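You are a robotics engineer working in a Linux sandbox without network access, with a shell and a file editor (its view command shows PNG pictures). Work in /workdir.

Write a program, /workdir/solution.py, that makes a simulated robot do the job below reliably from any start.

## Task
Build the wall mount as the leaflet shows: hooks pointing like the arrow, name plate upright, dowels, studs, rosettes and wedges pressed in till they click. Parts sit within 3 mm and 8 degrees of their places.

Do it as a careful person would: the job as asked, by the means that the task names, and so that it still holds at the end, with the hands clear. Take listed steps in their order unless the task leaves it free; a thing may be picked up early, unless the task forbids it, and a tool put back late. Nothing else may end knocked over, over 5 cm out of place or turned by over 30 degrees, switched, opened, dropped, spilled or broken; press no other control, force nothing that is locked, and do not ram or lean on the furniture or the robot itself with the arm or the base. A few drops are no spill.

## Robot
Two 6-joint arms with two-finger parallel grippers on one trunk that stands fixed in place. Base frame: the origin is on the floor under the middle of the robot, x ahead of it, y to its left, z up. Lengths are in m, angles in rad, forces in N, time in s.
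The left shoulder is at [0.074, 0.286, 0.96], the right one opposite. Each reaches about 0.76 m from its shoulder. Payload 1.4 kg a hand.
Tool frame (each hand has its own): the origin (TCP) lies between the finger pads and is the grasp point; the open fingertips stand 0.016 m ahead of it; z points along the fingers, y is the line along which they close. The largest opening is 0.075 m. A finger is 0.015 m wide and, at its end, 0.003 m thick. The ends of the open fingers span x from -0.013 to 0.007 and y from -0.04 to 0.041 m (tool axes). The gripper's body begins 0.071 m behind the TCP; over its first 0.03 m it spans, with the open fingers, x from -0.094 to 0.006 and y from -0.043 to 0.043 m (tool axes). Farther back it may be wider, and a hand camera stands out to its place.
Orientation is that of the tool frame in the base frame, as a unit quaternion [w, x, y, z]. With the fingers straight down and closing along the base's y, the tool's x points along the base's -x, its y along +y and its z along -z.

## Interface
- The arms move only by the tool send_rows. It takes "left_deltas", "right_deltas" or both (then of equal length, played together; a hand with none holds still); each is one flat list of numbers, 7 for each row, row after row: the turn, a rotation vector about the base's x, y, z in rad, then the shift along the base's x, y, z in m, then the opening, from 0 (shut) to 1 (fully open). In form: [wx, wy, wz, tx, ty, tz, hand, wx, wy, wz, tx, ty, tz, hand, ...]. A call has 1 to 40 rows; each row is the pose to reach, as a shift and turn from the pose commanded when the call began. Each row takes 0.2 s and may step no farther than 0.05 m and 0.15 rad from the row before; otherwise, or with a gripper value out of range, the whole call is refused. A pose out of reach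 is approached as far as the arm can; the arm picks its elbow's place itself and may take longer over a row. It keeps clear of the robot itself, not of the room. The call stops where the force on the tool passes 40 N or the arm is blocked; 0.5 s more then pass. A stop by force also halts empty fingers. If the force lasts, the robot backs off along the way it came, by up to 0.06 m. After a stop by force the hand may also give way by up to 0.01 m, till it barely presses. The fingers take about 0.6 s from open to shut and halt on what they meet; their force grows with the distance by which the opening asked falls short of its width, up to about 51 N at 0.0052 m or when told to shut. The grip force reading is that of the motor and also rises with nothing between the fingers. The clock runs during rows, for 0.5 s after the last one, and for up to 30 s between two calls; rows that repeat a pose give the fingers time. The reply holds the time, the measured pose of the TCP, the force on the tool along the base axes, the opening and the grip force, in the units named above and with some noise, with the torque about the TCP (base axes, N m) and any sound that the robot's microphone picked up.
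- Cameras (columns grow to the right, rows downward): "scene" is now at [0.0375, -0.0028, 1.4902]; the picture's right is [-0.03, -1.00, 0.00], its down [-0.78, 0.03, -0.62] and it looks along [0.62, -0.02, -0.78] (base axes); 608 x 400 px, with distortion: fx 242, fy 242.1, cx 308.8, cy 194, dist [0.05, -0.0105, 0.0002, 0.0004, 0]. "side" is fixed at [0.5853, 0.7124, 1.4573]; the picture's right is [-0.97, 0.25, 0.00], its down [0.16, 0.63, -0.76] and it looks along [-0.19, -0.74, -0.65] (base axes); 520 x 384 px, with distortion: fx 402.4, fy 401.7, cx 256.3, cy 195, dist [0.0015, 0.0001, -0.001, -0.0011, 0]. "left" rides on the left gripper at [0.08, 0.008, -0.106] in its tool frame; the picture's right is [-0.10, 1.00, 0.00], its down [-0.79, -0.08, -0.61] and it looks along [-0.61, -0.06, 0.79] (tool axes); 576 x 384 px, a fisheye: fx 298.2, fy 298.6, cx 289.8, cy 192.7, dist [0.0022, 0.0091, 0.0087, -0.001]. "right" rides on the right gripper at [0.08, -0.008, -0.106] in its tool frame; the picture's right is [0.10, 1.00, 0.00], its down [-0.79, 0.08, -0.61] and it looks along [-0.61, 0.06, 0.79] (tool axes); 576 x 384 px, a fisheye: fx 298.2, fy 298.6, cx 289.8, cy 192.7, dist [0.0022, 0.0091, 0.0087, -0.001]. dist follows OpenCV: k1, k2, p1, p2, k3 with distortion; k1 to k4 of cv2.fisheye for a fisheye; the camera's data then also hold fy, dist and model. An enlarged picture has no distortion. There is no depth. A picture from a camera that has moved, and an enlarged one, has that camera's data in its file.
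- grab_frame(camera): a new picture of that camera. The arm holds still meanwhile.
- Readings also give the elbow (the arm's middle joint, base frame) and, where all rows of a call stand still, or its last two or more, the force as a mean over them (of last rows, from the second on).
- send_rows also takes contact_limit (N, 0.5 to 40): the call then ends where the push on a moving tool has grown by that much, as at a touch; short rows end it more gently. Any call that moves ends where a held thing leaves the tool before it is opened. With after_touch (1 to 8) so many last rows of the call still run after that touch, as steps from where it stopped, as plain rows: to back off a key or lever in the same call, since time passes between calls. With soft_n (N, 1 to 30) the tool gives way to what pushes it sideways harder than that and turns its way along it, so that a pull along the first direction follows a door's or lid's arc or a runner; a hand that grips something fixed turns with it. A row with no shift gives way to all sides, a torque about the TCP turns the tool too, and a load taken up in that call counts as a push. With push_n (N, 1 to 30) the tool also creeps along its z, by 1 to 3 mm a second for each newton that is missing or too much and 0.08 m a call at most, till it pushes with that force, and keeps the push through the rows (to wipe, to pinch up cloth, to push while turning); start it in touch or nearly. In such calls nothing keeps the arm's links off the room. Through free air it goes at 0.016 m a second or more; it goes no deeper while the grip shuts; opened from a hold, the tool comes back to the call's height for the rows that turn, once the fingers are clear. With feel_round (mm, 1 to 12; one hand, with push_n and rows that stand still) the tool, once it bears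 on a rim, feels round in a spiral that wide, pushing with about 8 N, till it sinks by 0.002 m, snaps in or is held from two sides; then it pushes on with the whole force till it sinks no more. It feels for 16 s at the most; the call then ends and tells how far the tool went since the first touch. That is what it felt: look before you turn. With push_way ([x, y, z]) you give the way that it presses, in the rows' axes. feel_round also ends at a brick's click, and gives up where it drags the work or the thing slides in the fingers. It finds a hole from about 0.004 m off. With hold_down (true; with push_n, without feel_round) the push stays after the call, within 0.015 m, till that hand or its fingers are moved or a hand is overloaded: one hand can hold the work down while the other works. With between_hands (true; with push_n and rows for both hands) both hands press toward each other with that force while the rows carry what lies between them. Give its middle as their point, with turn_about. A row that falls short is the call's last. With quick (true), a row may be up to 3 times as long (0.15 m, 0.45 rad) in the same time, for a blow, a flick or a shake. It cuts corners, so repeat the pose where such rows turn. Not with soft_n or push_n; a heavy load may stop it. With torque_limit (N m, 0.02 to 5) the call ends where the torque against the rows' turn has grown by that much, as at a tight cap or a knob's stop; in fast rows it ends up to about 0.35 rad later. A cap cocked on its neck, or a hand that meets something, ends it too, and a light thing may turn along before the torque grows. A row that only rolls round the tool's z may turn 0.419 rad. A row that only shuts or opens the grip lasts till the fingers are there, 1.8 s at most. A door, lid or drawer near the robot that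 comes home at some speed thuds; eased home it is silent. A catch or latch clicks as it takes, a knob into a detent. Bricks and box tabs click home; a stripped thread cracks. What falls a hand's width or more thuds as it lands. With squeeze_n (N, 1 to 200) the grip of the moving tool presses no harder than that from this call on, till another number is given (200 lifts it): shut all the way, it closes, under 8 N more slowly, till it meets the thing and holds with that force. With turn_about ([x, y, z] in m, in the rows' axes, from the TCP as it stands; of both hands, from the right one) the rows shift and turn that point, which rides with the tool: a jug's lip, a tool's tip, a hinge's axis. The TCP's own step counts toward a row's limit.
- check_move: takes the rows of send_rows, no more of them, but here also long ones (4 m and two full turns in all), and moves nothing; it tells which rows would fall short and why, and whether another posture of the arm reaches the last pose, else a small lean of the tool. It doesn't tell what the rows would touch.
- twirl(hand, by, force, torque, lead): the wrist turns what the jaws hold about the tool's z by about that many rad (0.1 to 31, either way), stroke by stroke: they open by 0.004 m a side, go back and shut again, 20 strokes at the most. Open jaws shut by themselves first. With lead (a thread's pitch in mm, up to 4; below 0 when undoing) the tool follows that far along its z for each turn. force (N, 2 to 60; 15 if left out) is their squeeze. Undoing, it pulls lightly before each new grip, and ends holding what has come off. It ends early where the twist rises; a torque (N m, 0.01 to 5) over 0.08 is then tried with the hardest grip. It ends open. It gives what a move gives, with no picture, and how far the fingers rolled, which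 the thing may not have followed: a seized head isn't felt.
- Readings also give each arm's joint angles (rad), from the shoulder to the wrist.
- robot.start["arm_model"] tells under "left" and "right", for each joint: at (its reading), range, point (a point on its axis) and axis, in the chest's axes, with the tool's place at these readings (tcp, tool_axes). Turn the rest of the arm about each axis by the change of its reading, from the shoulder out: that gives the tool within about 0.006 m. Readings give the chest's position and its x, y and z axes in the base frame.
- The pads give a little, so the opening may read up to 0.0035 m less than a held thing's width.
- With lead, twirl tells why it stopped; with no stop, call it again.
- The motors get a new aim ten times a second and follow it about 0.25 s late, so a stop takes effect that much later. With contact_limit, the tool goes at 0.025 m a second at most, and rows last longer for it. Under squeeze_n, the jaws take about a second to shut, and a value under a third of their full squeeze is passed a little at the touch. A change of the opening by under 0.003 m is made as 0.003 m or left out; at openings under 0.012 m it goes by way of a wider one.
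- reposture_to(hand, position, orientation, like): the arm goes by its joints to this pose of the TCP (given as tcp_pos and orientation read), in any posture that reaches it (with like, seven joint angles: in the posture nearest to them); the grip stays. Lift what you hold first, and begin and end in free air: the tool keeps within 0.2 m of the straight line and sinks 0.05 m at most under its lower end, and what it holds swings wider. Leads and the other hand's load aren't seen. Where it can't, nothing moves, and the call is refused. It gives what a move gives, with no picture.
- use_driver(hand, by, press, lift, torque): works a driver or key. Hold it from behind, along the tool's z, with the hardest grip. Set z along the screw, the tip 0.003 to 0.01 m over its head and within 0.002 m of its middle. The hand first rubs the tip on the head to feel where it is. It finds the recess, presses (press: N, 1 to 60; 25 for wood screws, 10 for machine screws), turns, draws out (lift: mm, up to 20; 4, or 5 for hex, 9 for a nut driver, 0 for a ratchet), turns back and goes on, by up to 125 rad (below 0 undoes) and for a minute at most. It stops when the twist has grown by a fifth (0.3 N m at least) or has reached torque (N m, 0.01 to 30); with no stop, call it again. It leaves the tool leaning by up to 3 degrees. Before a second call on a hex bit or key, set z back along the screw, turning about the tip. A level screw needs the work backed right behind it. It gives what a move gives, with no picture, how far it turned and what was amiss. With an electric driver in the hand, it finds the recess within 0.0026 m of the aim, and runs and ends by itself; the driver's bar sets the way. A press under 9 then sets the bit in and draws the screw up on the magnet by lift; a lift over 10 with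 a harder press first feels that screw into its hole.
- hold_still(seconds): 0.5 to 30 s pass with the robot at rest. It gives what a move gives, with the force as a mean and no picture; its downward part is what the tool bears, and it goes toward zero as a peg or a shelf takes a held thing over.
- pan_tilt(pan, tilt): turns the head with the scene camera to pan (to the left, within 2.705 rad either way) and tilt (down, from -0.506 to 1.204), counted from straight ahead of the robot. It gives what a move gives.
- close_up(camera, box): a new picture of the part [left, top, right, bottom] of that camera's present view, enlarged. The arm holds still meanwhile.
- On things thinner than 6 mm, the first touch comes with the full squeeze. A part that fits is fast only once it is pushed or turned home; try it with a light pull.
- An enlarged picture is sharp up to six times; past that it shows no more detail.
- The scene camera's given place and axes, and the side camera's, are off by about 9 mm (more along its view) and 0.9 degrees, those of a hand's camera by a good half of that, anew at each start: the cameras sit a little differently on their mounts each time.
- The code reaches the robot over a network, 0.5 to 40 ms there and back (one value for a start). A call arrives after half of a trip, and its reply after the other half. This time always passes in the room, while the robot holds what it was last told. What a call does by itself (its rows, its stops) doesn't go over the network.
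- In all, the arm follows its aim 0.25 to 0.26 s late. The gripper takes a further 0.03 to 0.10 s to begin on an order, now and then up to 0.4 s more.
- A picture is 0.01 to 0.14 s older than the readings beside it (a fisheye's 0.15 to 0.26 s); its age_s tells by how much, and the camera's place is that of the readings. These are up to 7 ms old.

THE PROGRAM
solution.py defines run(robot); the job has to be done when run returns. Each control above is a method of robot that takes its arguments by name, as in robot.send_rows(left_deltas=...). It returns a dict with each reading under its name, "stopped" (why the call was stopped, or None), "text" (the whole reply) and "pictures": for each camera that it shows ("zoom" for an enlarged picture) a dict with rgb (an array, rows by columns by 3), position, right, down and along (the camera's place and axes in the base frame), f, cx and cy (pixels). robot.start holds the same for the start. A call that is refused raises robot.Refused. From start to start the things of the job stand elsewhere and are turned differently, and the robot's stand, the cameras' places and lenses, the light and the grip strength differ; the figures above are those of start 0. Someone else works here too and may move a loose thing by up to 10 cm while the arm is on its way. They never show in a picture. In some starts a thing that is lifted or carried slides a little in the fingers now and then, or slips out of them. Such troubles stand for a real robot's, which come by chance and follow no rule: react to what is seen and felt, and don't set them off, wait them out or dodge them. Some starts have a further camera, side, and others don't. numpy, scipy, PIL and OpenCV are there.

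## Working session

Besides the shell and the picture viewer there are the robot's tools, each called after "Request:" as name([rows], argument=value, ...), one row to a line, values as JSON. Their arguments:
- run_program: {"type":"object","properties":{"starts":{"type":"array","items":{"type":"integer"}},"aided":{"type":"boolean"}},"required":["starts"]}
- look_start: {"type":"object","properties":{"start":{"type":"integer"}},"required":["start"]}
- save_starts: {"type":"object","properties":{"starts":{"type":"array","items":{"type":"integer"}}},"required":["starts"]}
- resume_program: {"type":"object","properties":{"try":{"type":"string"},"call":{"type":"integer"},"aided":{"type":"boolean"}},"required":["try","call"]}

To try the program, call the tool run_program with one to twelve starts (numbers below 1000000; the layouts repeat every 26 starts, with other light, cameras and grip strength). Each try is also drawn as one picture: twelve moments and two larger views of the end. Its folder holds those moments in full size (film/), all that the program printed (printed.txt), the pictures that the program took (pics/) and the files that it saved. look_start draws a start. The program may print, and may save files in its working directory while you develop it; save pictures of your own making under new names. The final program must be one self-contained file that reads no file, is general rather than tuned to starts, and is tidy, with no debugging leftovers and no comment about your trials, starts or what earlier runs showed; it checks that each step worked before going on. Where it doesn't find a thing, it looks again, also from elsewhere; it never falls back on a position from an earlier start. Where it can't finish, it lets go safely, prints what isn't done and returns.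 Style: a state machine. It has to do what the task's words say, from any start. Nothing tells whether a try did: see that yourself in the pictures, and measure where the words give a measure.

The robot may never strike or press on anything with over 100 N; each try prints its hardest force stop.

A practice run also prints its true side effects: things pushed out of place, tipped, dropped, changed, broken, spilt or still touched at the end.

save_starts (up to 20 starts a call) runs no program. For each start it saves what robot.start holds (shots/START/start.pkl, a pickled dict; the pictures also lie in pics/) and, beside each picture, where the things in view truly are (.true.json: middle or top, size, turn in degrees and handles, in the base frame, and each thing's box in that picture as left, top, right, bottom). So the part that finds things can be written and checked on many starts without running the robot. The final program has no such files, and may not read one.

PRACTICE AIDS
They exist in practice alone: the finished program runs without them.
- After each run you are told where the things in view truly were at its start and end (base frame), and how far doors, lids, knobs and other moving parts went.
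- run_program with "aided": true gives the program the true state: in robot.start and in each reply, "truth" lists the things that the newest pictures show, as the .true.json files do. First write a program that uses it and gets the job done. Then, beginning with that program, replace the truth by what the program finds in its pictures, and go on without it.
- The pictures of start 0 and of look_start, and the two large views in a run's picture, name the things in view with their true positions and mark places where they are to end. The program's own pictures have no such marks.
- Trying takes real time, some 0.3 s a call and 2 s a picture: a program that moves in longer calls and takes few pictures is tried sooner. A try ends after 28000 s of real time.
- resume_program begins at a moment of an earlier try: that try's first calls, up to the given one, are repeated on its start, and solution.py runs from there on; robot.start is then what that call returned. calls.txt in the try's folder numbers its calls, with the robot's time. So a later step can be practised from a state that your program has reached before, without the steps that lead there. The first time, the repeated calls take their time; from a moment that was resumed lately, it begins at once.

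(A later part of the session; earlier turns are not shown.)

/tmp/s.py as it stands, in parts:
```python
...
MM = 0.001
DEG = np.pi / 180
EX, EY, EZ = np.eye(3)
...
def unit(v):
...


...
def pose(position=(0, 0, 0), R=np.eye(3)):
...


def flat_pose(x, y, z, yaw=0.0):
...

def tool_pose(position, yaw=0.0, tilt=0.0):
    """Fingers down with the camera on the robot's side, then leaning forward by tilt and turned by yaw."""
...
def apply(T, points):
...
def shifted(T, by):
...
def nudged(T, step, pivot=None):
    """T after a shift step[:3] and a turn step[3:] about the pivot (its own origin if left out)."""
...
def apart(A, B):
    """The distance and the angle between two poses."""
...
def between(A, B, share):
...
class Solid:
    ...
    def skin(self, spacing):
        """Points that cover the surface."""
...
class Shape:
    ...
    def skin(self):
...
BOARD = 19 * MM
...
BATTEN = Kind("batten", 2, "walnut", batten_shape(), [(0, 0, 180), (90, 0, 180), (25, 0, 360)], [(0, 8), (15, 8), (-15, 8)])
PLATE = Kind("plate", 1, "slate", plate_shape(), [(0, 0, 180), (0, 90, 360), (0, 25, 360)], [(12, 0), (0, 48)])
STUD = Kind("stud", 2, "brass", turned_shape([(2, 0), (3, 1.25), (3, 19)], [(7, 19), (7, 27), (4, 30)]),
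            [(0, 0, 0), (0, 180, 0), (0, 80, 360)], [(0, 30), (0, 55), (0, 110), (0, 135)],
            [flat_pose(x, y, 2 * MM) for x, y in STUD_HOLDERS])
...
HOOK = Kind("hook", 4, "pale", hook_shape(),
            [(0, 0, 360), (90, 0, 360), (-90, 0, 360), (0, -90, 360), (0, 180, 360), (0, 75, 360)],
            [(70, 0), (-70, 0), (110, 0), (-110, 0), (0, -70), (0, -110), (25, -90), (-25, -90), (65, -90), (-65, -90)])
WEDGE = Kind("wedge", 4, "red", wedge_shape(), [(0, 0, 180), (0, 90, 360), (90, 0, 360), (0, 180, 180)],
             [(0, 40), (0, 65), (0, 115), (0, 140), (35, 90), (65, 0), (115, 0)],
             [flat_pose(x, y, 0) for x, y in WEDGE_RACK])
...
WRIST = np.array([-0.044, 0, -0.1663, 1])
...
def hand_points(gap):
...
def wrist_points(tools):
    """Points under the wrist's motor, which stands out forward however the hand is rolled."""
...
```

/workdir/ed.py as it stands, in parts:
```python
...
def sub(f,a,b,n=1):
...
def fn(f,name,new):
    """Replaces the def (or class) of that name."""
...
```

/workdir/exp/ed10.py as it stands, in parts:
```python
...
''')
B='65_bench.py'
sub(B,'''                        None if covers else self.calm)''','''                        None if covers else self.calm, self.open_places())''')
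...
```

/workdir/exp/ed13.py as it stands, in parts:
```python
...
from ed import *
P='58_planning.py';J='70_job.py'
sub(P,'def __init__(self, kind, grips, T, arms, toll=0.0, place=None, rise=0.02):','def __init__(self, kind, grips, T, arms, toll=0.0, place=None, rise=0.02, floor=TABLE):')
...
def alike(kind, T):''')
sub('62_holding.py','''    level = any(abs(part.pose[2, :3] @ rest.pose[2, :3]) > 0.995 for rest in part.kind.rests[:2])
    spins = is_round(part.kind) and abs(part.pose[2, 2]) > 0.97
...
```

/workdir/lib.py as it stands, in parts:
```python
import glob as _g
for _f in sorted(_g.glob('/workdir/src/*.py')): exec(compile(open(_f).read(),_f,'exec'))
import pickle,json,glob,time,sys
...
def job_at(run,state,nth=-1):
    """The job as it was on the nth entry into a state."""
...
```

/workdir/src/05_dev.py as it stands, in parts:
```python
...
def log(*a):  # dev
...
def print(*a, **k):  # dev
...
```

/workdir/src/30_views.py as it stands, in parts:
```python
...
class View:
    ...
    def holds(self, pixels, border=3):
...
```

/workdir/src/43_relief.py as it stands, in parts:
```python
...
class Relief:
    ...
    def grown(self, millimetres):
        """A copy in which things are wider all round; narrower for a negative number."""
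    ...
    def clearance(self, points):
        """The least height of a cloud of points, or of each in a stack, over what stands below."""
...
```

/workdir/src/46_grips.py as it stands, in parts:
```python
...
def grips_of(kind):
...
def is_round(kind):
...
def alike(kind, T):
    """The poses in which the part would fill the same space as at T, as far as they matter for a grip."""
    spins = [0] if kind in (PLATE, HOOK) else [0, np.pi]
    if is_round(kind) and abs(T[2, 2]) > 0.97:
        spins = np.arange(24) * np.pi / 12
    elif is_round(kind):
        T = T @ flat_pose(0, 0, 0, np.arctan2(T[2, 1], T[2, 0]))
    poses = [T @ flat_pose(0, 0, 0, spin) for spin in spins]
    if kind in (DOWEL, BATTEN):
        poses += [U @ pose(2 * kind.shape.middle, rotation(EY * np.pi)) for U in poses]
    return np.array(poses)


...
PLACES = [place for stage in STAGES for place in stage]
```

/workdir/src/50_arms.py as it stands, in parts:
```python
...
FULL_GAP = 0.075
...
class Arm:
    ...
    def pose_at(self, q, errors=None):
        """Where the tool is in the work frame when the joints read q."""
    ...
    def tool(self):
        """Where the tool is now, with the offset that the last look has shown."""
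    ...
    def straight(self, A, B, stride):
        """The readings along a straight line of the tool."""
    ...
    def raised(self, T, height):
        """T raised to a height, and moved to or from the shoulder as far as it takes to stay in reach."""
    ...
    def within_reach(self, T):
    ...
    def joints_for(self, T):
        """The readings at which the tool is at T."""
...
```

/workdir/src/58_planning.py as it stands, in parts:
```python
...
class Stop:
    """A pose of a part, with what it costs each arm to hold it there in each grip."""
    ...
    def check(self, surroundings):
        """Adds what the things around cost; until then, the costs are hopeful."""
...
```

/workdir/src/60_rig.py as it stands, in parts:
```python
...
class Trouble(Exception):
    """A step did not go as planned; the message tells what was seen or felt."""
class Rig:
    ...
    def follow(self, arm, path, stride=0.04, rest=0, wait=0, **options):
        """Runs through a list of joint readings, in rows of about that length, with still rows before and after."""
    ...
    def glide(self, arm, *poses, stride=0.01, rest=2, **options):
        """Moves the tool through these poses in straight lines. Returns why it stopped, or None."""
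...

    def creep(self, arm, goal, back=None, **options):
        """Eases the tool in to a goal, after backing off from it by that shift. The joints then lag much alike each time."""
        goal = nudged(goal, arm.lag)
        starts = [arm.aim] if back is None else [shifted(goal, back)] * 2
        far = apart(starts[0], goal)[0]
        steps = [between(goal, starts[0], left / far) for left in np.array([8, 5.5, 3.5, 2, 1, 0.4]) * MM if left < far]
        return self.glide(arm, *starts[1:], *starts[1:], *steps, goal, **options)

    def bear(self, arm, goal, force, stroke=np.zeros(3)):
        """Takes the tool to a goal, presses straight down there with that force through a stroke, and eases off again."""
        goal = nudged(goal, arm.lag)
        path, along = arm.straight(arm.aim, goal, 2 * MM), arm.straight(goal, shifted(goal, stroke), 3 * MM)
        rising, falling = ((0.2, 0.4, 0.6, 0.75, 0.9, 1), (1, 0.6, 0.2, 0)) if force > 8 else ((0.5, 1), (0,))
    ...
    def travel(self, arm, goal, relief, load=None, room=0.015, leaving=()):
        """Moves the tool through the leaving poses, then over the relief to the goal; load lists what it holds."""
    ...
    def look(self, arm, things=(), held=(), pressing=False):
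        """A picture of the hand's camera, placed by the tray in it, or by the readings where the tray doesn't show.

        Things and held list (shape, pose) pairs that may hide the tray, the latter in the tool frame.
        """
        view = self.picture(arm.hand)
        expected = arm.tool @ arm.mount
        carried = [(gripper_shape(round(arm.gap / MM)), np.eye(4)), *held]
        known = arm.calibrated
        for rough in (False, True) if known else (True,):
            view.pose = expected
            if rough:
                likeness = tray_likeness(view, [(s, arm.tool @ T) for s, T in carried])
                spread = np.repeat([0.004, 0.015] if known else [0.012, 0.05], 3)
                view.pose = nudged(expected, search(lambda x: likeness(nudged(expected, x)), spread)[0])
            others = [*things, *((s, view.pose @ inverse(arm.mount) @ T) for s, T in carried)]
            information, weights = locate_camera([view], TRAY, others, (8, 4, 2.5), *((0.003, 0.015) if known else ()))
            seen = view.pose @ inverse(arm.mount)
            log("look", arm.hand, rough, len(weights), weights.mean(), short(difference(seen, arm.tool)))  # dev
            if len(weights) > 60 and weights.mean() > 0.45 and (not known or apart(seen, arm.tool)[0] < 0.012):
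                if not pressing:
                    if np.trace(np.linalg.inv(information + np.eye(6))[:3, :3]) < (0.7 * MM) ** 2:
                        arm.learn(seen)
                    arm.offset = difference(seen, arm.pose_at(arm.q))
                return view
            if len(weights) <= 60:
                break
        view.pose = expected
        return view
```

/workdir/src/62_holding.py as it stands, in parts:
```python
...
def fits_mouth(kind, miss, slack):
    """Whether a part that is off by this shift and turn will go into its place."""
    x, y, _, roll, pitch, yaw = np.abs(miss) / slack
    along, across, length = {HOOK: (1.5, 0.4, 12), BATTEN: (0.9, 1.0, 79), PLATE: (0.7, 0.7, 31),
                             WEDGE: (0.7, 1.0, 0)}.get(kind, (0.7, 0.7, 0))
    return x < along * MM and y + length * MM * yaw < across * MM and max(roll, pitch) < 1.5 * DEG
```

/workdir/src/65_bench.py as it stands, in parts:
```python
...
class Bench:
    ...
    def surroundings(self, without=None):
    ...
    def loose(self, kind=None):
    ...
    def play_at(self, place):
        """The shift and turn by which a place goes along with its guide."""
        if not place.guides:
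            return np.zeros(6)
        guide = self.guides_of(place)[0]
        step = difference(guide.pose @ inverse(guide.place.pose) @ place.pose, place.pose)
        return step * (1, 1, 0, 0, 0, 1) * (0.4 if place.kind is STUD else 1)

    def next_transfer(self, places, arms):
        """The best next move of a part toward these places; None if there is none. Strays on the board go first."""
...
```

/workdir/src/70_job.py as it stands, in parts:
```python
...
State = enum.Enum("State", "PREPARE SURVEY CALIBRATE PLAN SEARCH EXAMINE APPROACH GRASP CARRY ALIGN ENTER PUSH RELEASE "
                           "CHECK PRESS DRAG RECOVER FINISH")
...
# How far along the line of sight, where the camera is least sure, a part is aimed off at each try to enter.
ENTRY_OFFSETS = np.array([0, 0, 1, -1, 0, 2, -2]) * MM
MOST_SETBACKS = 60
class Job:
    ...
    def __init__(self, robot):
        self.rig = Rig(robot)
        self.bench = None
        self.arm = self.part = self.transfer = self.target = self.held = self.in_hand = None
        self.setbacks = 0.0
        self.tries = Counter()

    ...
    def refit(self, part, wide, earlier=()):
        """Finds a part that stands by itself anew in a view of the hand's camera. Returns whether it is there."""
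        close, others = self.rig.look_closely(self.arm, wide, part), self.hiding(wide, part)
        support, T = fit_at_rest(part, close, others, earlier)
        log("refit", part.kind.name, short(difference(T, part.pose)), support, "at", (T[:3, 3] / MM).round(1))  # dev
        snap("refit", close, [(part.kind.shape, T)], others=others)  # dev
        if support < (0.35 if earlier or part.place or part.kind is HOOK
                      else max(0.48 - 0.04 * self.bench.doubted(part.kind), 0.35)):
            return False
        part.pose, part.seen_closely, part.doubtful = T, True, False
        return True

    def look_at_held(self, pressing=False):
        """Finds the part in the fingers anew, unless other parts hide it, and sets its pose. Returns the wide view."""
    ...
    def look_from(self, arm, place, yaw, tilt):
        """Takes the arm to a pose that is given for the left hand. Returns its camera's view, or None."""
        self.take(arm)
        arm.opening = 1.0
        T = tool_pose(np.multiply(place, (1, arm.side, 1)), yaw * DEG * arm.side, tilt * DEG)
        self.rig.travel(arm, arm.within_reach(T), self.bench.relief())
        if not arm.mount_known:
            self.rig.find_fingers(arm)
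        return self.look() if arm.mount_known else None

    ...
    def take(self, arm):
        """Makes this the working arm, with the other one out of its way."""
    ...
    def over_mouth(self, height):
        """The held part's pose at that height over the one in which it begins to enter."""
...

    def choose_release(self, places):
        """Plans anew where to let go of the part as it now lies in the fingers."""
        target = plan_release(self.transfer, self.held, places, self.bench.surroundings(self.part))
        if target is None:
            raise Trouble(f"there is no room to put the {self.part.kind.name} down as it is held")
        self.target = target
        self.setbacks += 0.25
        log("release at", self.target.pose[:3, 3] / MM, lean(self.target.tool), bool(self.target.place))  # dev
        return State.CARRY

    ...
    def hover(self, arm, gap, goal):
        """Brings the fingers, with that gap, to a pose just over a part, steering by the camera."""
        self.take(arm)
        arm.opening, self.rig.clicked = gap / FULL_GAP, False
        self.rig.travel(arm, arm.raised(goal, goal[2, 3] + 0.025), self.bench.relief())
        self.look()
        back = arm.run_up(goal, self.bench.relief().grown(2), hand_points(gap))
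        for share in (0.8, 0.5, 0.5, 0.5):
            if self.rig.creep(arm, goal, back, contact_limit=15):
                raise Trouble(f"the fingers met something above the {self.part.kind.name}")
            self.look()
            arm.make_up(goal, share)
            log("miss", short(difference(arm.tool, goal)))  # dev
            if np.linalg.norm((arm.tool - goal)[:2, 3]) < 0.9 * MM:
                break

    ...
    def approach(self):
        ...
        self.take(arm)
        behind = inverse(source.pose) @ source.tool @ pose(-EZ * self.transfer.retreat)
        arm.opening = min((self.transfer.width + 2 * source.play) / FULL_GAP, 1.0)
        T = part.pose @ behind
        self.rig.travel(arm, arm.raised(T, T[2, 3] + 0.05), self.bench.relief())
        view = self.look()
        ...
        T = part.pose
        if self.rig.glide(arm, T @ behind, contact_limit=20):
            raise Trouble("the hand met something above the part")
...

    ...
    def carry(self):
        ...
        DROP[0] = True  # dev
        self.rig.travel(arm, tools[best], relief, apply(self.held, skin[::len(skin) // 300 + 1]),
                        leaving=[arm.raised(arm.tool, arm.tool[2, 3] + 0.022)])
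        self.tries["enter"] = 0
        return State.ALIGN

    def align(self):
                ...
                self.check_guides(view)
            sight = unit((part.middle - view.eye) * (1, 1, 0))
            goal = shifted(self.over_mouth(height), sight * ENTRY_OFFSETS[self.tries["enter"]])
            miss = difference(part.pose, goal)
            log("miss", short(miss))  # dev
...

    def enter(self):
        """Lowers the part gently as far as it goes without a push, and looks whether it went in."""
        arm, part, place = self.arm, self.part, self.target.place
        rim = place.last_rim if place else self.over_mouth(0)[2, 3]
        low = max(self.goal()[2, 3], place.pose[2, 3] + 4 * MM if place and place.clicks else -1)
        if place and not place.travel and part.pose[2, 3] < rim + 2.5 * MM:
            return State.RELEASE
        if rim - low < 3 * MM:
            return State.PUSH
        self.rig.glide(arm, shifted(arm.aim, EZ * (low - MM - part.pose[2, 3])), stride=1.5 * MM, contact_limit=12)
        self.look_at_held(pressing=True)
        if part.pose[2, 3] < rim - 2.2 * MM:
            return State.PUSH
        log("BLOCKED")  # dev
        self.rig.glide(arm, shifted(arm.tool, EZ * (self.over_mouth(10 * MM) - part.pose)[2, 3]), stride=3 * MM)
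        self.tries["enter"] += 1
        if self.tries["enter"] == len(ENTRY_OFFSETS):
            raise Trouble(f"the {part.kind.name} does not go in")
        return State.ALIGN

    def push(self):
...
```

```bash
cd /workdir; cat > /tmp/e.py <<'E'
import sys; sys.path.insert(0,'/workdir')
from ed import *
fn('60_rig.py','travel','''    def travel(self, arm, goal, relief, gap=None, load=None, room=0.015, leaving=()):
        """Moves the tool through the leaving poses, then over the relief to the goal; load lists what it holds.

        The fingers go to the gap once they are above everything.
        """
        cloud = np.vstack([hand_points(arm.gap), *([] if gap is None else [hand_points(gap)]), *([] if load is None else [load])])
        arm.commanded = between(arm.commanded, arm.read, 0.3 if apart(arm.commanded, arm.read)[0] < 4 * MM else 1)
        relief = relief.grown(8)
        poses = [arm.aim, *leaving]
        for height in np.arange(0.03, 0.32, 0.01):
            ends = arm.raised(poses[-1], height), arm.raised(goal, height)
            tools = arm.pose_at(np.linspace(*arm.joints_for(np.array(ends)), 50))
            if min(relief.clearance(points).min() for points in (apply(tools, cloud), wrist_points(tools))) > room:
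                break
        up = [q for A, B in zip(poses, poses[1:]) for q in arm.straight(A, B, 0.01)]
        up += arm.straight(poses[-1], ends[0], 0.02) + [arm.joints_for(ends[0])]
        arm.offset = arm.lag = np.zeros(6)
        onward = [arm.joints_for(ends[1])] * 2 + arm.straight(ends[1], goal, 0.02)
        if gap is None:
            stopped = self.follow(arm, up + onward, rest=2)
        else:
            stopped = self.follow(arm, up) if ends[0][2, 3] > poses[0][2, 3] else None
            stopped = stopped or self.follow(arm, onward, rest=2, wait=3, opening=min(gap / FULL_GAP, 1.0))
        if stopped or apart(arm.tool, goal)[0] > 0.012:
            raise Trouble(f"the {arm.hand} hand did not get through: {stopped or 'it fell short'}")
        if gap is not None and arm.gap > gap + 4 * MM:
            raise Trouble(f"the {arm.hand} hand's fingers do not shut")
''')
fn('60_rig.py','creep','''    def creep(self, arm, goal, back=None, **options):
        """Eases the tool in to a goal, after backing off from it by that shift. The joints then lag much alike each time.

        Their friction may be taken for a touch, so a stop counts only if it comes again.
        """
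        goal = nudged(goal, arm.lag)
        starts = [arm.aim] if back is None else [shifted(goal, back)] * 2
        far = apart(starts[0], goal)[0]
        steps = [between(goal, starts[0], left / far) for left in np.array([8, 5.5, 3.5, 2, 1, 0.4]) * MM if left < far]
        return (self.glide(arm, *starts[1:], *starts[1:], *steps, goal, **options)
                and self.glide(arm, goal, stride=2 * MM, **options))
''')
sub('70_job.py','''        self.take(arm)
        arm.opening = 1.0
        T = tool_pose(np.multiply(place, (1, arm.side, 1)), yaw * DEG * arm.side, tilt * DEG)
        self.rig.travel(arm, arm.within_reach(T), self.bench.relief())''','''        self.take(arm)
        T = tool_pose(np.multiply(place, (1, arm.side, 1)), yaw * DEG * arm.side, tilt * DEG)
        self.rig.travel(arm, arm.within_reach(T), self.bench.relief(), FULL_GAP)''')
sub('70_job.py','''        arm.opening, self.rig.clicked = gap / FULL_GAP, False
        self.rig.travel(arm, arm.raised(goal, goal[2, 3] + 0.025), self.bench.relief())''','''        self.rig.travel(arm, arm.raised(goal, goal[2, 3] + 0.025), self.bench.relief(), gap)
        self.rig.clicked = False''')
sub('70_job.py','''        arm.opening = 1.0
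        self.rig.travel(arm, tool, self.bench.relief())''','''        self.rig.travel(arm, tool, self.bench.relief(), FULL_GAP)''')
sub('70_job.py','''        arm.opening = min((self.transfer.width + 2 * source.play) / FULL_GAP, 1.0)
        T = part.pose @ behind
        self.rig.travel(arm, arm.raised(T, T[2, 3] + 0.05), self.bench.relief())''','''        T = part.pose @ behind
        self.rig.travel(arm, arm.raised(T, T[2, 3] + 0.05), self.bench.relief(), self.transfer.width + 2 * source.play)''')
sub('70_job.py','''        if self.rig.glide(arm, T @ behind, contact_limit=20):''','''        if self.rig.glide(arm, T @ behind, contact_limit=20) and self.rig.creep(arm, T @ behind, contact_limit=15):''')
sub('70_job.py','''relief, apply(self.held, skin[::len(skin) // 300 + 1]),
                        leaving=[arm.raised(arm.tool, arm.tool[2, 3] + 0.022)])
        self.tries["enter"] = 0''','''relief, load=apply(self.held, skin[::len(skin) // 300 + 1]),
                        leaving=[arm.raised(arm.tool, arm.tool[2, 3] + 0.022)])
        self.drifts = []''')
sub('70_job.py','''        self.setbacks = 0.0
''','''        self.drifts = []
        self.setbacks = 0.0
''')
sub('70_job.py','''            sight = unit((part.middle - view.eye) * (1, 1, 0))
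            goal = shifted(self.over_mouth(height), sight * ENTRY_OFFSETS[self.tries["enter"]])
''','''            goal = shifted(self.over_mouth(height), self.allowance(view))
''')
sub('70_job.py','''    def choose_release(self''','''    def allowance(self, view):
        """How far to aim beside the mouth: against the drift of tries that were blocked, and toward the wrist, from
        under which the tool swings away when a peg touches the rim."""
        part = self.part
        swing = 0.004 * ((self.arm.tool @ WRIST)[:3] - part.middle) * is_round(part.kind)
        guess = unit((part.middle - view.eye) * (1, 1, 0)) * ENTRY_OFFSETS[len(self.drifts)]
        return (guess - 0.8 * np.mean(self.drifts or [-swing / 0.8], axis=0)) * (1, 1, 0)

    def choose_release(self''')
sub('70_job.py','''np.array([0, 0, 1, -1, 0, 2, -2]) * MM''','''np.array([0, 0, 0, -0.8, 0.8, -1.6, 1.6]) * MM''')
fn('70_job.py','enter','''    def enter(self):
        """Lowers the part gently as far as it goes without a push, and looks whether it went in."""
        arm, part, place, start = self.arm, self.part, self.target.place, self.part.pose
        rim = place.last_rim if place else self.over_mouth(0)[2, 3]
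        low = max(self.goal()[2, 3], place.pose[2, 3] + 4 * MM if place and place.clicks else -1)
        if place and not place.travel and start[2, 3] < rim + 2.5 * MM:
            return State.RELEASE
        if rim - low < 3 * MM:
            return State.PUSH
        self.rig.glide(arm, shifted(arm.aim, EZ * (low - MM - start[2, 3])), stride=1.5 * MM, contact_limit=12)
        self.look_at_held(pressing=True)
        if part.pose[2, 3] < rim - 2.2 * MM:
            return State.RELEASE if place and self.goal()[2, 3] > max(place.pose[2, 3] + MM, part.pose[2, 3] - 3 * MM) else State.PUSH
        log("BLOCKED")  # dev
        self.rig.glide(arm, shifted(arm.tool, EZ * (self.over_mouth(10 * MM) - part.pose)[2, 3]), stride=3 * MM)
        self.drifts.append(np.clip((part.pose - start)[:3, 3], -MM, MM))
        if len(self.drifts) == len(ENTRY_OFFSETS):
            raise Trouble(f"the {part.kind.name} does not go in")
        return State.ALIGN
''')
sub('65_bench.py','''        return step * (1, 1, 0, 0, 0, 1) * (0.4 if place.kind is STUD else 1)''','''        step *= (1, 1, 0, 0, 0, 1)
        return np.clip(0.3 * step, -0.4 * MM, 0.4 * MM) if place.kind is STUD else step''')
sub('62_holding.py','''    along, across, length = {HOOK: (1.5, 0.4, 12), BATTEN: (0.9, 1.0, 79), PLATE: (0.7, 0.7, 31),
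                             WEDGE: (0.7, 1.0, 0)}.get(kind, (0.7, 0.7, 0))
    return x''','''    if is_round(kind):
        return np.hypot(x, y) < 0.72 * MM and max(roll, pitch) < 1.5 * DEG
    along, across, length = {HOOK: (1.5, 0.4, 12), BATTEN: (0.9, 1.0, 79), PLATE: (0.7, 0.7, 31), WEDGE: (0.7, 1.0, 0)}[kind]
    return x''')
E
python3 /tmp/e.py; grep -n "arm.opening\|travel(" src/*.py | grep -v 05_dev; cat src/43_relief.py; cat lib.py | head -70
```

```text
src/60_rig.py:33:        arm.opening = arm.opening if opening is None else opening
src/60_rig.py:38:            rows = np.c_[steps[:, 3:], steps[:, :3], np.full(len(steps), arm.opening)]
src/60_rig.py:83:    def travel(self, arm, goal, relief, gap=None, load=None, room=0.015, leaving=()):
src/60_rig.py:113:            self.travel(arm, arm.pose_at(arm.parked), relief_of(), room=0.03)
src/70_job.py:107:        self.rig.travel(arm, arm.within_reach(T), self.bench.relief(), FULL_GAP)
src/70_job.py:202:        self.rig.travel(arm, arm.raised(goal, goal[2, 3] + 0.025), self.bench.relief(), gap)
src/70_job.py:307:        self.rig.travel(arm, tool, self.bench.relief(), FULL_GAP)
src/70_job.py:316:        self.rig.travel(arm, arm.raised(T, T[2, 3] + 0.05), self.bench.relief(), self.transfer.width + 2 * source.play)
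src/70_job.py:373:        self.rig.travel(arm, tools[best], relief, load=apply(self.held, skin[::len(skin) // 300 + 1]),
# ---------------------------------------------------------------- heights

class Relief:
    """How high things stand at each square millimetre of the work frame."""
    CORNER = np.array([-0.6, -0.8])

    def __init__(self, heights=None):
        self.heights = np.full((1000, 1600), TABLE, np.float32) if heights is None else heights

    def cells(self, points):
        return np.clip((points[..., :2] - self.CORNER) / MM + 0.5, 0, np.array(self.heights.shape) - 1).astype(np.int32)

    def at(self, points):
        row, column = ((points[..., k] * 1000 + (0.5 - float(self.CORNER[k]) * 1000)).astype(np.int32) for k in (0, 1))
        return self.heights.take(row * self.heights.shape[1] + column, mode="clip")

    def fill(self, corners, height, heights=None):
        hull = cv2.convexHull(np.ascontiguousarray(self.cells(corners)[:, ::-1]))
        cv2.fillConvexPoly(self.heights if heights is None else heights, hull, float(height))

    def plus(self, things):
        """A copy to which these (shape, pose) pairs are added."""
        heights = self.heights.copy()
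        for shape, T in things:
            cells = self.cells(apply(T, shape.corners))
            whole = tuple(slice(low, high + 1) for low, high in zip(cells.min(0), cells.max(0)))
            before = heights[whole].copy()
            for solid in shape.solids:
                cells = self.cells(apply(T, solid.corners))
                window = tuple(slice(low, high + 1) for low, high in zip(cells.min(0), cells.max(0)))
                spots = np.moveaxis(np.mgrid[window], 0, -1) * MM + self.CORNER - T[:2, 3]
                normals = solid.planes[:, :3] @ T[:3, :3].T
                slope = np.where(np.abs(normals[:, 2]) < 1e-6, 1e-6, normals[:, 2])
                cuts = T[2, 3] - (spots @ normals[:, :2].T + solid.planes[:, 3]) / slope
                top, bottom = cuts[..., slope > 0].min(-1), cuts[..., slope < 0].max(-1)
                heights[window] = np.maximum(heights[window], np.where(top >= bottom, top, TABLE))
            for mouth in shape.mouths if abs(T[2, 2]) > 0.95 else ():
                self.fill(apply(T, mouth), T[2, 3], heights)
            heights[whole] = np.maximum(heights[whole], before)
        return Relief(heights)

    def grown(self, millimetres):
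        """A copy in which things are wider all round; narrower for a negative number."""
        disc = cv2.getStructuringElement(cv2.MORPH_ELLIPSE, (2 * abs(millimetres) + 1,) * 2)
        return Relief((cv2.dilate if millimetres > 0 else cv2.erode)(self.heights, disc))

    def clearance(self, points):
        """The least height of a cloud of points, or of each in a stack, over what stands below."""
        return (points[..., 2] - self.at(points)).min(-1)

    def openness(self, eyes, points):
        """For each eye, the share that it sees of those points which lie above the relief."""
        points = points[points[:, 2] > self.at(points) + MM].astype(np.float32)
        rays = eyes[:, None].astype(np.float32) - points
        clear = np.ones(rays.shape[:2], bool)
        for share in np.geomspace(0.02, 0.9, 20).tolist():
            clear &= points[:, 2] + share * rays[..., 2] > self.at(points + share * rays)
        return clear.sum(1) / max(len(points), 1)


BARE_TRAY = Relief().plus([(TRAY, np.eye(4))])
import glob as _g
for _f in sorted(_g.glob('/workdir/src/*.py')): exec(compile(open(_f).read(),_f,'exec'))
import pickle,json,glob,time,sys
np.set_printoptions(precision=4,suppress=True,linewidth=200)
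def loadpic(f):
    p=json.load(open(f[:-4]+'.json')); p={k:(np.array(v) if isinstance(v,list) else v) for k,v in p.items()}
    p['rgb']=cv2.imread(f)[:,:,::-1].copy(); return p
def overlay(view,items,scale=2,others=(),gamma=0.8):
    im=cv2.resize((255*(view.rgb/255.)**gamma).astype('u1'),None,fx=scale,fy=scale,interpolation=cv2.INTER_CUBIC)
    for k,(s,T) in enumerate(items):
        o=outline(view,s,T,[x for j,x in enumerate(items) if j!=k]+list(others))
        for u in view.project(o.points):
            cv2.circle(im,(int((u[0]+.5)*scale*16-8),int((u[1]+.5)*scale*16-8)),12,(255,0,0) if k==0 else (0,255,0),-1,cv2.LINE_AA,4)
    return im
def show(ims,out='v/a.png',cols=2):
    h=max(i.shape[0] for i in ims);w=max(i.shape[1] for i in ims);M=np.zeros((h*((len(ims)+cols-1)//cols),w*cols,3),'u1')
    for k,i in enumerate(ims): M[(k//cols)*h:(k//cols)*h+i.shape[0],(k%cols)*w:(k%cols)*w+i.shape[1]]=i if i.ndim==3 else i[...,None]
    cv2.imwrite('/workdir/'+out,M[:,:,::-1])
def kept(run):
    L=pickle.load(open(f'/workdir/runs/{run}/keep.pkl','rb'))
    for k in L:
        v=View.__new__(View);v.__dict__.update(k['state']);v.blurs={};k['view']=v
    return L
def asview(d):
    v=View.__new__(View);v.__dict__.update(d);v.blurs={};v.faint=.15;return v
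def mosaics():
    return {s:{**d,'m':asview(d['m']),'wide':asview(d['wide'])} for s,d in pickle.load(open('/workdir/v/mos.pkl','rb')).items()}
def shape_named(n):
    return gripper_shape(n) if isinstance(n,int) else TRAY if n=='tray' else LEAFLET if n=='leaflet' else next(k for k in KINDS if k.name==n).shape
def fits(run,tag=None,kind=None):
    L=[]
    with open(f'/workdir/runs/{run}/fits.pkl','rb') as f:
        while True:
            try: d=pickle.load(f)
            except EOFError: break
            if tag in (None,d['tag']) and kind in (None,d['items'][0][0]): L.append(SimpleNamespace(run=run,name=d['items'][0][0],T=d['items'][0][1],**d))
    return L
def opened(d):
    f=[picfiles(d.run)[d.shot]]
    d.view=View(loadpic(f[0]));d.view.pose=d.pose;d.shape=shape_named(d.name);d.hid=[(shape_named(n),T) for n,T in d.others];d.tool=d.others[0][1];d.file=f[0]
    return d
@functools.lru_cache(None)
def picfiles(run):
    calls=[int(l.split()[0][1:]) for l in open(f'/workdir/runs/{run}/log.txt') if l.startswith('  #') and l.split()[1] in ('grab_frame','close_up')]
    fs=sorted((f for f in glob.glob(f'/workdir/runs/{run}/pics/*.png') if '/000_' not in f),key=lambda f:int(f.split('/')[-1].split('_')[0]))
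    assert len(fs)==len(calls),(len(fs),len(calls))
    return dict(zip(calls,fs))

def job_at(run,state,nth=-1):
    """The job as it was on the nth entry into a state."""
    calls=[];c=0
    for l in open(f'/workdir/runs/{run}/log.txt'):
        if l.startswith('  #'): c=int(l.split()[0][1:])
        if l.startswith('== '+state): calls.append(c)
    job=Job(SimpleNamespace(start={}));load_state(job,f'/workdir/runs/{run}',calls[nth],state);return job
```

```bash
cd /workdir; cat > /tmp/e.py <<'E'
import sys; sys.path.insert(0,'/workdir')
from ed import *
sub('60_rig.py','if len(weights) > 60 and','if len(weights) > 80 and')
sub('60_rig.py','if len(weights) <= 60:','if len(weights) <= 80:')
sub('70_job.py','''            return False
        part.pose, part.seen_closely, part.doubtful = T, True, False''','''            return False
        if part.place and T[2, 3] < part.place.pose[2, 3]:
            sight = wide.eye - part.middle
            T = shifted(T, sight * (part.place.pose - T)[2, 3] / max(sight[2], 0.04))
        part.pose, part.seen_closely, part.doubtful = T, True, False''')
E
python3 /tmp/e.py; W=200 ./lg 018_start60 'NR>=600' | grep -v "^miss\|^tray at" | head -150 | cut -c1-170
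```

```text
== GRASP wedge 1549 s, cpu 135, 458 MB
== CARRY wedge 1558 s, cpu 136, 458 MB
  #718 t1041 right 28  at [-45.2  28.3 145.2] F [-1.6, -2.9, 0.1] gap 0.0/46 stopped in row 21 (right hand): the held thing left the tool; the commanded pose is now the m
SAY carry: the right hand did not get through: stopped in row 21 (right hand): the held thing left the tool; the commanded pose is now the measured one
== RECOVER wedge 1566 s, cpu 136, 458 MB
SAY The wedge has left the fingers.
== SURVEY wedge 1567 s, cpu 136, 458 MB
confirm wedge [ -74.917 -378.016   18.   ] -0.876 False
found wedge 1.237 [ 21.9 -34.3  28. ] [ 0.13 -0.99 -0.  ] 7.251
== PLAN None 1579 s, cpu 139, 458 MB
== EXAMINE batten 1579 s, cpu 139, 458 MB
examine left +20/-30 [ -9.214  81.641 101.513]
== CHECK batten 1584 s, cpu 140, 458 MB
refit batten [-0.2 -0.6 -0.0 | 1.0 0.1 0.4] 0.685 at [ 0.6 75.2 18.9]
off by [0.6 0.2 -0.1 | 0.4 -0.1 0.4]
placed batten [0.6 0.2 -0.1 | 0.4 -0.1 0.4] home True
== PLAN batten 1586 s, cpu 140, 458 MB
== EXAMINE hook 1586 s, cpu 140, 458 MB
examine left -10/-120 [-43.498  50.928 125.256]
== CHECK hook 1590 s, cpu 140, 458 MB
refit hook [-0.5 -0.7 0.1 | -0.6 -0.6 -0.2] 0.715 at [-38.1  74.3  19.1]
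off by [-0.5 -0.7 0.1 | -0.6 -0.6 -0.2]
placed hook [0.0 0.0 0.1 | 0.0 0.0 0.0] home True
== PLAN hook 1593 s, cpu 141, 458 MB
== EXAMINE wedge 1593 s, cpu 141, 458 MB
examine left +30/-45 [  4.555 -16.948 100.456]
== CHECK wedge 1597 s, cpu 141, 458 MB
refit wedge [0.1 0.9 0.3 | 0.9 -0.9 -0.3] 0.496 at [ 19.7 -15.5  28.3]
== PLAN wedge 1600 s, cpu 142, 458 MB
route wedge 7.795 [(1, [28.0, -75.0, 28.0], 1.0)]
route wedge 7.794 [(1, [28.0, -75.0, 28.0], 1.0)]
route wedge 4.008 [(1, [-106.0, -188.0, 0.0], 1.0), (0, [-54.0, 75.0, 19.0], 1.0)]
route wedge 4.117 [(1, [-146.0, 0.0, 0.0], 1.0), (0, [-54.0, 75.0, 19.0], 1.0)]
plan right 4.008 width 18.0 ('+15/0', 7.0, array([  -4.8, -378.1,    0. ])) ('+15/-0', 7.0, array([-106., -188.,    0.])) grip [ 0.146  0.    34.98 ]
== APPROACH wedge 1603 s, cpu 145, 458 MB
refit wedge [-0.6 0.0 0.2 | -0.1 0.0 -0.3] 0.645 at [  -5.4 -378.1    0.2]
refit wedge [-0.1 0.0 0.4 | 0.0 0.1 -0.4] 0.695 at [  -5.5 -378.1    0.7]
== GRASP wedge 1621 s, cpu 147, 458 MB
== CARRY wedge 1626 s, cpu 147, 458 MB
== ALIGN wedge 1631 s, cpu 147, 458 MB
held [-0.6 0.0 -0.3 | -0.0 -0.8 -0.2] 0.774 0.984 moved at [-106.3 -187.2   14.3] axis [-0.6 -0.3]
held [0.0 0.0 -0.2 | 0.1 -0.1 0.1] 0.792 0.983 still at [-107.  -187.4    3.3] axis [-0.2  0.2]
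== ENTER wedge 1639 s, cpu 148, 458 MB
== PUSH wedge 1639 s, cpu 148, 458 MB
held [0.1 -0.0 -0.1 | 0.1 0.0 0.0] 0.778 0.98 still at [-105.  -188.8    0.5] axis [-0.  -0.2]
== RELEASE wedge 1646 s, cpu 148, 458 MB
== CHECK wedge 1649 s, cpu 148, 458 MB
refit wedge [-0.1 -0.1 0.4 | -0.1 -0.3 -0.2] 0.727 at [-105.1 -188.8    0.4]
== SURVEY wedge 1651 s, cpu 149, 458 MB
== PLAN None 1659 s, cpu 150, 469 MB
route wedge 2.069 [(0, [-54.0, 75.0, 19.0], 1.0)]
plan left 2.069 width 18.0 ('+40/-0', 7.0, array([-105.1, -188.8,    0.4])) ('+40/-0', 4.5, array([-53.5,  75. ,  19. ])) grip [-12.95    0.     40.969]
== APPROACH wedge 1659 s, cpu 151, 469 MB
refit wedge [-0.4 -0.0 0.3 | -0.0 -0.3 -0.1] 0.787 at [-105.4 -188.9    0.7]
refit wedge [0.1 0.0 -0.3 | -0.0 -0.0 -0.5] 0.754 at [-105.3 -188.8    0.4]
== GRASP wedge 1670 s, cpu 151, 469 MB
== CARRY wedge 1680 s, cpu 152, 469 MB
== ALIGN wedge 1687 s, cpu 152, 469 MB
held [-0.2 -0.3 -0.0 | 0.5 -0.0 0.2] 0.882 0.985 still at [-61.1  74.9  46.4] axis [0.1 0.3]
guide batten [0.6 0.5 -0.1 | 0.4 -0.1 0.3] 133 0.777
  slid? (2,) [0.0 -0.0 -0.0 | -0.1 -0.1 -0.3] 0.536 ('[0.0 -0.0 -0.0 | -0.1 -0.1 -0.4]', 0.5)
held [0.0 -0.0 0.0 | 0.3 -0.1 0.2] 0.536 0.985 moved at [-54.   75.4  35.2] axis [0.1 0.3]
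guide batten [0.7 0.4 -0.1 | 0.4 -0.1 0.2] 124 0.769
== ENTER wedge 1701 s, cpu 153, 469 MB
  slid? (2,) [-0.2 0.1 -0.1 | 0.3 0.2 0.0] 0.54 ('[-0.2 0.1 -0.1 | 0.3 0.3 0.0]', 0.4)
held [0.2 0.1 -0.1 | -0.2 0.2 0.1] 0.54 0.637 moved at [-54.3  76.   23.2] axis [0.2 0. ]
== PUSH wedge 1713 s, cpu 154, 469 MB
  #784 t1146 left 15 {'contact_limit': 31} at [-65.4  75.6  60.7] F [-3.9, 1.2, 1.3] gap 16.8/61 heard: snap
== RELEASE wedge 1728 s, cpu 154, 469 MB
placed wedge clicked
== SURVEY wedge 1731 s, cpu 154, 469 MB
== PLAN None 1740 s, cpu 156, 469 MB
route wedge 7.794 [(1, [28.0, -75.0, 28.0], 1.0)]
route wedge 6.327 [(1, [-146.0, 0.0, 0.0], 1.0), (0, [28.0, 75.0, 28.0], 1.0)]
plan right 6.327 width 18.0 ('+30/0', 7.0, array([  65.1, -378. ,    0. ])) ('+30/-0', 7.0, array([-146.,    0.,    0.])) grip [-3.219  0.    34.575]
== APPROACH wedge 1741 s, cpu 158, 469 MB
refit wedge [-0.5 -0.2 0.4 | -0.2 -0.4 0.1] 0.609 at [  64.6 -378.2    0.4]
refit wedge [-0.0 0.2 0.6 | 0.2 -0.5 0.2] 0.786 at [  64.6 -378.     1. ]
== GRASP wedge 1754 s, cpu 159, 469 MB
== CARRY wedge 1768 s, cpu 160, 469 MB
== ALIGN wedge 1777 s, cpu 160, 469 MB
held [-0.9 -0.0 -0.2 | 0.1 -0.6 0.1] 0.953 0.985 moved at [-146.1   -0.6   15.7] axis [-0.3 -0. ]
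held [-0.1 0.0 0.0 | -0.0 -0.2 -0.1] 0.875 0.982 moved at [-144.    -3.5    2.2] axis [0.1 0.1]
held [0.0 0.0 0.0 | -0.0 0.1 0.1] 0.967 0.981 still at [-146.4    1.4    4.1] axis [ 0.2 -0.1]
== ENTER wedge 1793 s, cpu 161, 469 MB
== PUSH wedge 1793 s, cpu 161, 469 MB
held [0.0 -0.0 -0.0 | 0.1 0.1 0.1] 0.952 0.982 still at [-146.9    0.6    0.8] axis [-0.1  0.1]
== RELEASE wedge 1801 s, cpu 162, 469 MB
== CHECK wedge 1804 s, cpu 162, 469 MB
refit wedge [0.6 0.1 0.6 | 0.1 -0.4 0.6] 0.799 at [-146.4    0.7    0.6]
== SURVEY wedge 1806 s, cpu 162, 469 MB
== PLAN None 1815 s, cpu 164, 469 MB
route wedge 4.279 [(0, [28.0, 75.0, 28.0], 1.0)]
route wedge 4.279 [(0, [28.0, 75.0, 28.0], 1.0)]
plan left 4.279 width 18.0 ('+40/1', 7.0, array([-146.4,    0.7,    0.6])) ('+40/-0', 4.5, array([28.5, 75. , 28. ])) grip [-12.95    0.     40.969]
== APPROACH wedge 1816 s, cpu 165, 469 MB
refit wedge [-0.6 0.1 0.4 | -0.2 -0.3 -0.8] 0.821 at [-147.     0.7    1. ]
refit wedge [0.1 0.0 -0.2 | -0.1 -0.3 -0.6] 0.839 at [-146.8    0.8    0.8]
== GRASP wedge 1828 s, cpu 166, 469 MB
== CARRY wedge 1837 s, cpu 166, 469 MB
== ALIGN wedge 1842 s, cpu 167, 469 MB
held [-0.3 -0.1 0.1 | -0.4 -0.2 -0.8] 0.902 0.985 moved at [21.8 77.3 78.2] axis [-0.4  0.4]
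held hidden 0.251 at [28.5 75.9 37.3]
== ENTER wedge 1854 s, cpu 167, 469 MB
held hidden 0.232 at [28.2 75.8 26.7]
== PUSH wedge 1862 s, cpu 167, 469 MB
held hidden 0.212 at [27.8 75.8 24.2]
== RELEASE wedge 1868 s, cpu 167, 469 MB
== PRESS wedge 1871 s, cpu 167, 469 MB
press left -11/91 [19.98  74.423 69.975]
  #857 t1255 left 17 {'contact_limit': 31} at [20.6 72.4 71.2] F [-2.4, 1.4, 0.6] gap 7.3/0 heard: snap
placed wedge clicked
== SURVEY wedge 1901 s, cpu 169, 469 MB
== PLAN None 1909 s, cpu 172, 469 MB
== DRAG wedge 1909 s, cpu 172, 469 MB
SAY No hand can take the wedge as it lies.
drag left +20/90 [ 17.471 -33.966  52.842] [28.284 28.284  0.   ]
== SURVEY wedge 1937 s, cpu 177, 469 MB
== PLAN None 1945 s, cpu 179, 469 MB
== EXAMINE wedge 1945 s, cpu 180, 469 MB
examine left +30/-45 [  4.565 -16.033 100.505]
== CHECK wedge 1951 s, cpu 180, 469 MB
refit wedge [-0.7 8.1 0.5 | 3.4 3.0 -1.8] 0.506 at [19.  -7.4 28.8]
== SURVEY wedge 1954 s, cpu 180, 469 MB
confirm wedge [ 20.568 -25.301  27.38 ] 0.473 True
== PLAN None 1964 s, cpu 183, 469 MB
== DRAG wedge 1964 s, cpu 183, 469 MB
SAY No hand can take the wedge as it lies.
drag left +21/88 [ 16.541 -24.918  52.383] [28.284 28.284  0.   ]
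== SURVEY wedge 1997 s, cpu 189, 469 MB
confirm wedge [ 20.568 -25.301  27.38 ] 0.433 False
== PLAN None 2005 s, cpu 191, 469 MB
== EXAMINE wedge 2005 s, cpu 191, 469 MB
examine left +30/-45 [ 3.237 -7.97  99.832]
== CHECK wedge 2011 s, cpu 192, 469 MB
refit wedge [-0.6 -0.3 -0.6 | -0.1 6.9 -0.1] 0.563 at [18.3 -7.7 28.1]
== SURVEY wedge 2015 s, cpu 192, 469 MB
confirm wedge [ 19.724 -25.607  26.6  ] 0.418 True
== PLAN None 2024 s, cpu 195, 469 MB
== DRAG wedge 2024 s, cpu 195, 469 MB
SAY No hand can take the wedge as it lies.
drag left +27/70 [ 13.935 -20.413  52.5  ] [36.955 15.307  0.   ]
== SURVEY wedge 2051 s, cpu 200, 469 MB
confirm wedge [ 19.724 -25.607  26.6  ] -0.166 False
found wedge 1.487 [ 35.1 -34.9  22.5] [ 0.15 -0.99  0.  ] -55.242
== PLAN None 2059 s, cpu 202, 469 MB
== EXAMINE wedge 2059 s, cpu 202, 469 MB
examine left +30/-30 [ 13.917 -22.629  94.958]
== CHECK wedge 2064 s, cpu 203, 469 MB
refit wedge [-1.4 -1.2 0.1 | -0.6 -0.8 -0.5] 0.752 at [ 31.1 -18.3  22.6]
```

```bash
cd /workdir; cat > exp/stray.py <<'E'
from lib import *
job=job_at('018_start60','PLAN',-2);b=job.bench;part=b.loose()[0];print(part.kind.name,part.middle/MM,part.pose[:3,:3].round(2))
S=b.surroundings(part);t=time.time()
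tr=b.next_transfer([p for p in PLACES if p not in [q.place for q in b.parts]],job.rig.arms);print(tr and tr.cost,time.time()-t)
g=grips_of(part.kind)
for yaw in (0,45,90,135):
    print('yaw',yaw);t=time.time()
    for x in range(90,-100,-15):
        row=''
        for y in range(45,-50,-15):
            T=flat_pose(x*MM,y*MM,BOARD,yaw*DEG)@part.kind.rests[1].pose
            if S.relief.clearance(apply(T,part.kind.shape.skin))<-MM: row+='   # ';continue
            s=Stop(part.kind,g,T,job.rig.arms);s.check(S)
            c=(s.table+g.weakness).min();row+='   - ' if not np.isfinite(c) else ' %4.1f'%c
        print('%4d'%x,row)
    print(time.time()-t)
E
./py exp/stray.py; cat src/42_parts.py | sed -n 40,119p
```

```text
wedge [ 33.6007 -36.0702  22.8306] [[ 0.01  0.99  0.14]
 [-0.01  0.14 -0.99]
 [-1.    0.01  0.01]]
None 1.0937716960906982
yaw 0
  90    -    -   4.2  0.2  4.2   -    - 
  75    -    -   4.3  0.9  4.3   -    - 
  60    -   4.8  4.3  0.9  0.9   -    - 
  45    -   4.4  0.9  0.9  0.9  4.8   - 
  30    #    #    #    #    #    #    # 
  15    #    #    #    #    #    #    # 
   0    #    #    #    #    #    #    # 
 -15    #    #    #    #    #    #    # 
 -30    #    #    #    #    #    #    # 
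 -45    -   0.9  0.9  0.9  0.9  0.9   - 
 -60    -   0.9  0.9  0.9  0.9  0.9   - 
 -75    -   0.9  0.9  0.9  0.9  0.9   - 
 -90    -   0.9  0.4  0.4  0.7  0.9   - 
0.7755300998687744
yaw 45
  90    #    -    -    -    -    -    # 
  75    #    -    -    -    -    -    # 
  60    #    -    -    -    -    -    # 
  45    #    -    -    -    -    -    # 
  30    #    #    #    #    #    #    # 
  15    #    #    #    #    #    #    # 
   0    #    #    #    #    #    #    # 
 -15    #    #    #    #    #    #    # 
 -30    #    #    #    #    #    #    # 
 -45    #    -   0.9  1.6  4.4   -    # 
 -60    #    -   0.9  0.9  0.9  4.3   # 
 -75    #    -   0.9  0.9  0.9  0.8   # 
 -90    #    -   0.9  0.9  0.4  0.1   # 
0.5676624774932861
yaw 90
  90    #    -    -    -    -    -    # 
  75    #    -    -    -    -    -    # 
  60    #    -    -    -    -    -    # 
  45    #    -    -    -    -    -    # 
  30    #    -    -    -    -    -    # 
  15    #    #    #    #    #    #    # 
   0    #    #    #    #    #    #    # 
 -15    #    #    #    #    #    #    # 
 -30    #    -    -    -    -    -    # 
 -45    #    -    -   4.3  1.8  0.3   # 
 -60    #    -   5.1  1.2  1.2  0.2   # 
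 -75    #    -   1.1  1.0  1.2  0.3   # 
 -90    #   1.2  0.9  0.5  0.7  0.3   # 
0.7292811870574951
yaw 135
  90    #    -    -    -    -    -    # 
  75    #    -    -    -    -    -    # 
  60    #    -    -    -    -    -    # 
  45    #    -    -    -    -    -    # 
  30    #    #    #    #    #    #    # 
  15    #    #    #    #    #    #    # 
   0    #    #    #    #    #    #    # 
 -15    #    #    #    #    #    #    # 
 -30    #    #    #    #    #    #    # 
 -45    #    -    -    -    -    -    # 
 -60    #    -    -    -    -    -    # 
 -75    #    -    -    -    -    -    # 
 -90    #    -    -    -    -    -    # 
0.5207483768463135
    for side in (-1, 1):
        shape.add_hole(side * 0.079, 0, 14 * MM, 13.6 * MM)
        shape.add_slot(rectangle(side * 0.041, 0, 32.6 * MM, 20.4 * MM), 14 * MM)
    return shape


def plate_shape():
    shape = Shape(2 * MM)
    shape.add_prism(rectangle(0, 0, 0.032, 0.086), 0, 9 * MM)
    shape.add_rim(rectangle(0, 0, 24.2 * MM, 44.4 * MM), 9.4 * MM, bright=-1)
    for x, y in STUD_HOLES:
        shape.add_hole(x, y, 9 * MM, 7.7 * MM)
    return shape


def resting(shape, roll, pitch):
    """The pose of a shape that is rolled and pitched by so many degrees and rests at the origin."""
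    R = rotation(EX * roll * DEG) @ rotation(EY * pitch * DEG)
    return pose(-np.r_[(R @ shape.middle)[:2], (shape.corners @ R[2]).min()], R)


# A way to rest: the pose, and the turn about the vertical after which it looks the same (0 if round).
Rest = namedtuple("Rest", "pose period")


class Kind:
    """A kind of part, with the ways in which it rests on a level ground or leans on something, and its seats in the holders.

    Rests and leans are given as roll, pitch and period in degrees.
    """

    def __init__(self, name, count, colour, shape, rests, leans, seats=()):
        self.name, self.count, self.colour, self.shape, self.seats = name, count, colour, shape, seats
        self.rests, self.leans = ([Rest(resting(shape, roll, pitch), period * DEG) for roll, pitch, period in ways]
                                  for ways in (rests, [(*lean, 360) for lean in leans]))


DOWEL = Kind("dowel", 4, "pale",
             turned_shape([(4.8, 0), (5.6, 0.55), (6, 1.5), (6, 32.5), (5.6, 33.45), (4.8, 34)], rounded=True),
             [(0, 0, 0), (0, 90, 180)], [(0, 25), (0, 48), (0, 70)], [flat_pose(x, y, 0) for x, y in DOWEL_RACK])
BATTEN = Kind("batten", 2, "walnut", batten_shape(), [(0, 0, 180), (90, 0, 180), (25, 0, 360)], [(0, 8), (15, 8), (-15, 8)])
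PLATE = Kind("plate", 1, "slate", plate_shape(), [(0, 0, 180), (0, 90, 360), (0, 25, 360)], [(12, 0), (0, 48)])
STUD = Kind("stud", 2, "brass", turned_shape([(2, 0), (3, 1.25), (3, 19)], [(7, 19), (7, 27), (4, 30)]),
            [(0, 0, 0), (0, 180, 0), (0, 80, 360)], [(0, 30), (0, 55), (0, 110), (0, 135)],
            [flat_pose(x, y, 2 * MM) for x, y in STUD_HOLDERS])
ROSETTE = Kind("rosette", 2, "walnut",
               turned_shape([(4.8, 0), (6, 1.5), (6, 11)], [(13.93, 11), (13.93, 20.1), (10.9, 23.9), (6, 25.6), (0, 26.1)],
                            rounded=True),
               [(0, 0, 0), (0, 180, 0), (0, 90, 360), (0, 50, 360)], [(0, 25), (0, 125), (0, 155)],
               [flat_pose(x, y, 2 * MM) for x, y in ROSETTE_HOLDERS])
HOOK = Kind("hook", 4, "pale", hook_shape(),
            [(0, 0, 360), (90, 0, 360), (-90, 0, 360), (0, -90, 360), (0, 180, 360), (0, 75, 360)],
            [(70, 0), (-70, 0), (110, 0), (-110, 0), (0, -70), (0, -110), (25, -90), (-25, -90), (65, -90), (-65, -90)])
WEDGE = Kind("wedge", 4, "red", wedge_shape(), [(0, 0, 180), (0, 90, 360), (90, 0, 360), (0, 180, 180)],
             [(0, 40), (0, 65), (0, 115), (0, 140), (35, 90), (65, 0), (115, 0)],
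             [flat_pose(x, y, 0) for x, y in WEDGE_RACK])
KINDS = (DOWEL, BATTEN, PLATE, STUD, ROSETTE, HOOK, WEDGE)


class Part:
    """One of the parts, where it was last seen; the place in the wall mount that it has, and whether it is home.

    A doubtful part is to be looked at from near before the work goes on.
    """

    def __init__(self, kind, T, merit=0.0):
        self.kind, self.pose, self.merit = kind, T, merit
        self.place, self.home, self.seen_closely, self.doubtful = None, False, False, False

    @property
    def middle(self):
        return apply(self.pose, self.kind.shape.middle)

    @property
    def skin(self):
        return apply(self.pose, self.kind.shape.skin)


def shapes_of(parts):
    return [(part.kind.shape, part.pose) for part in parts]
```

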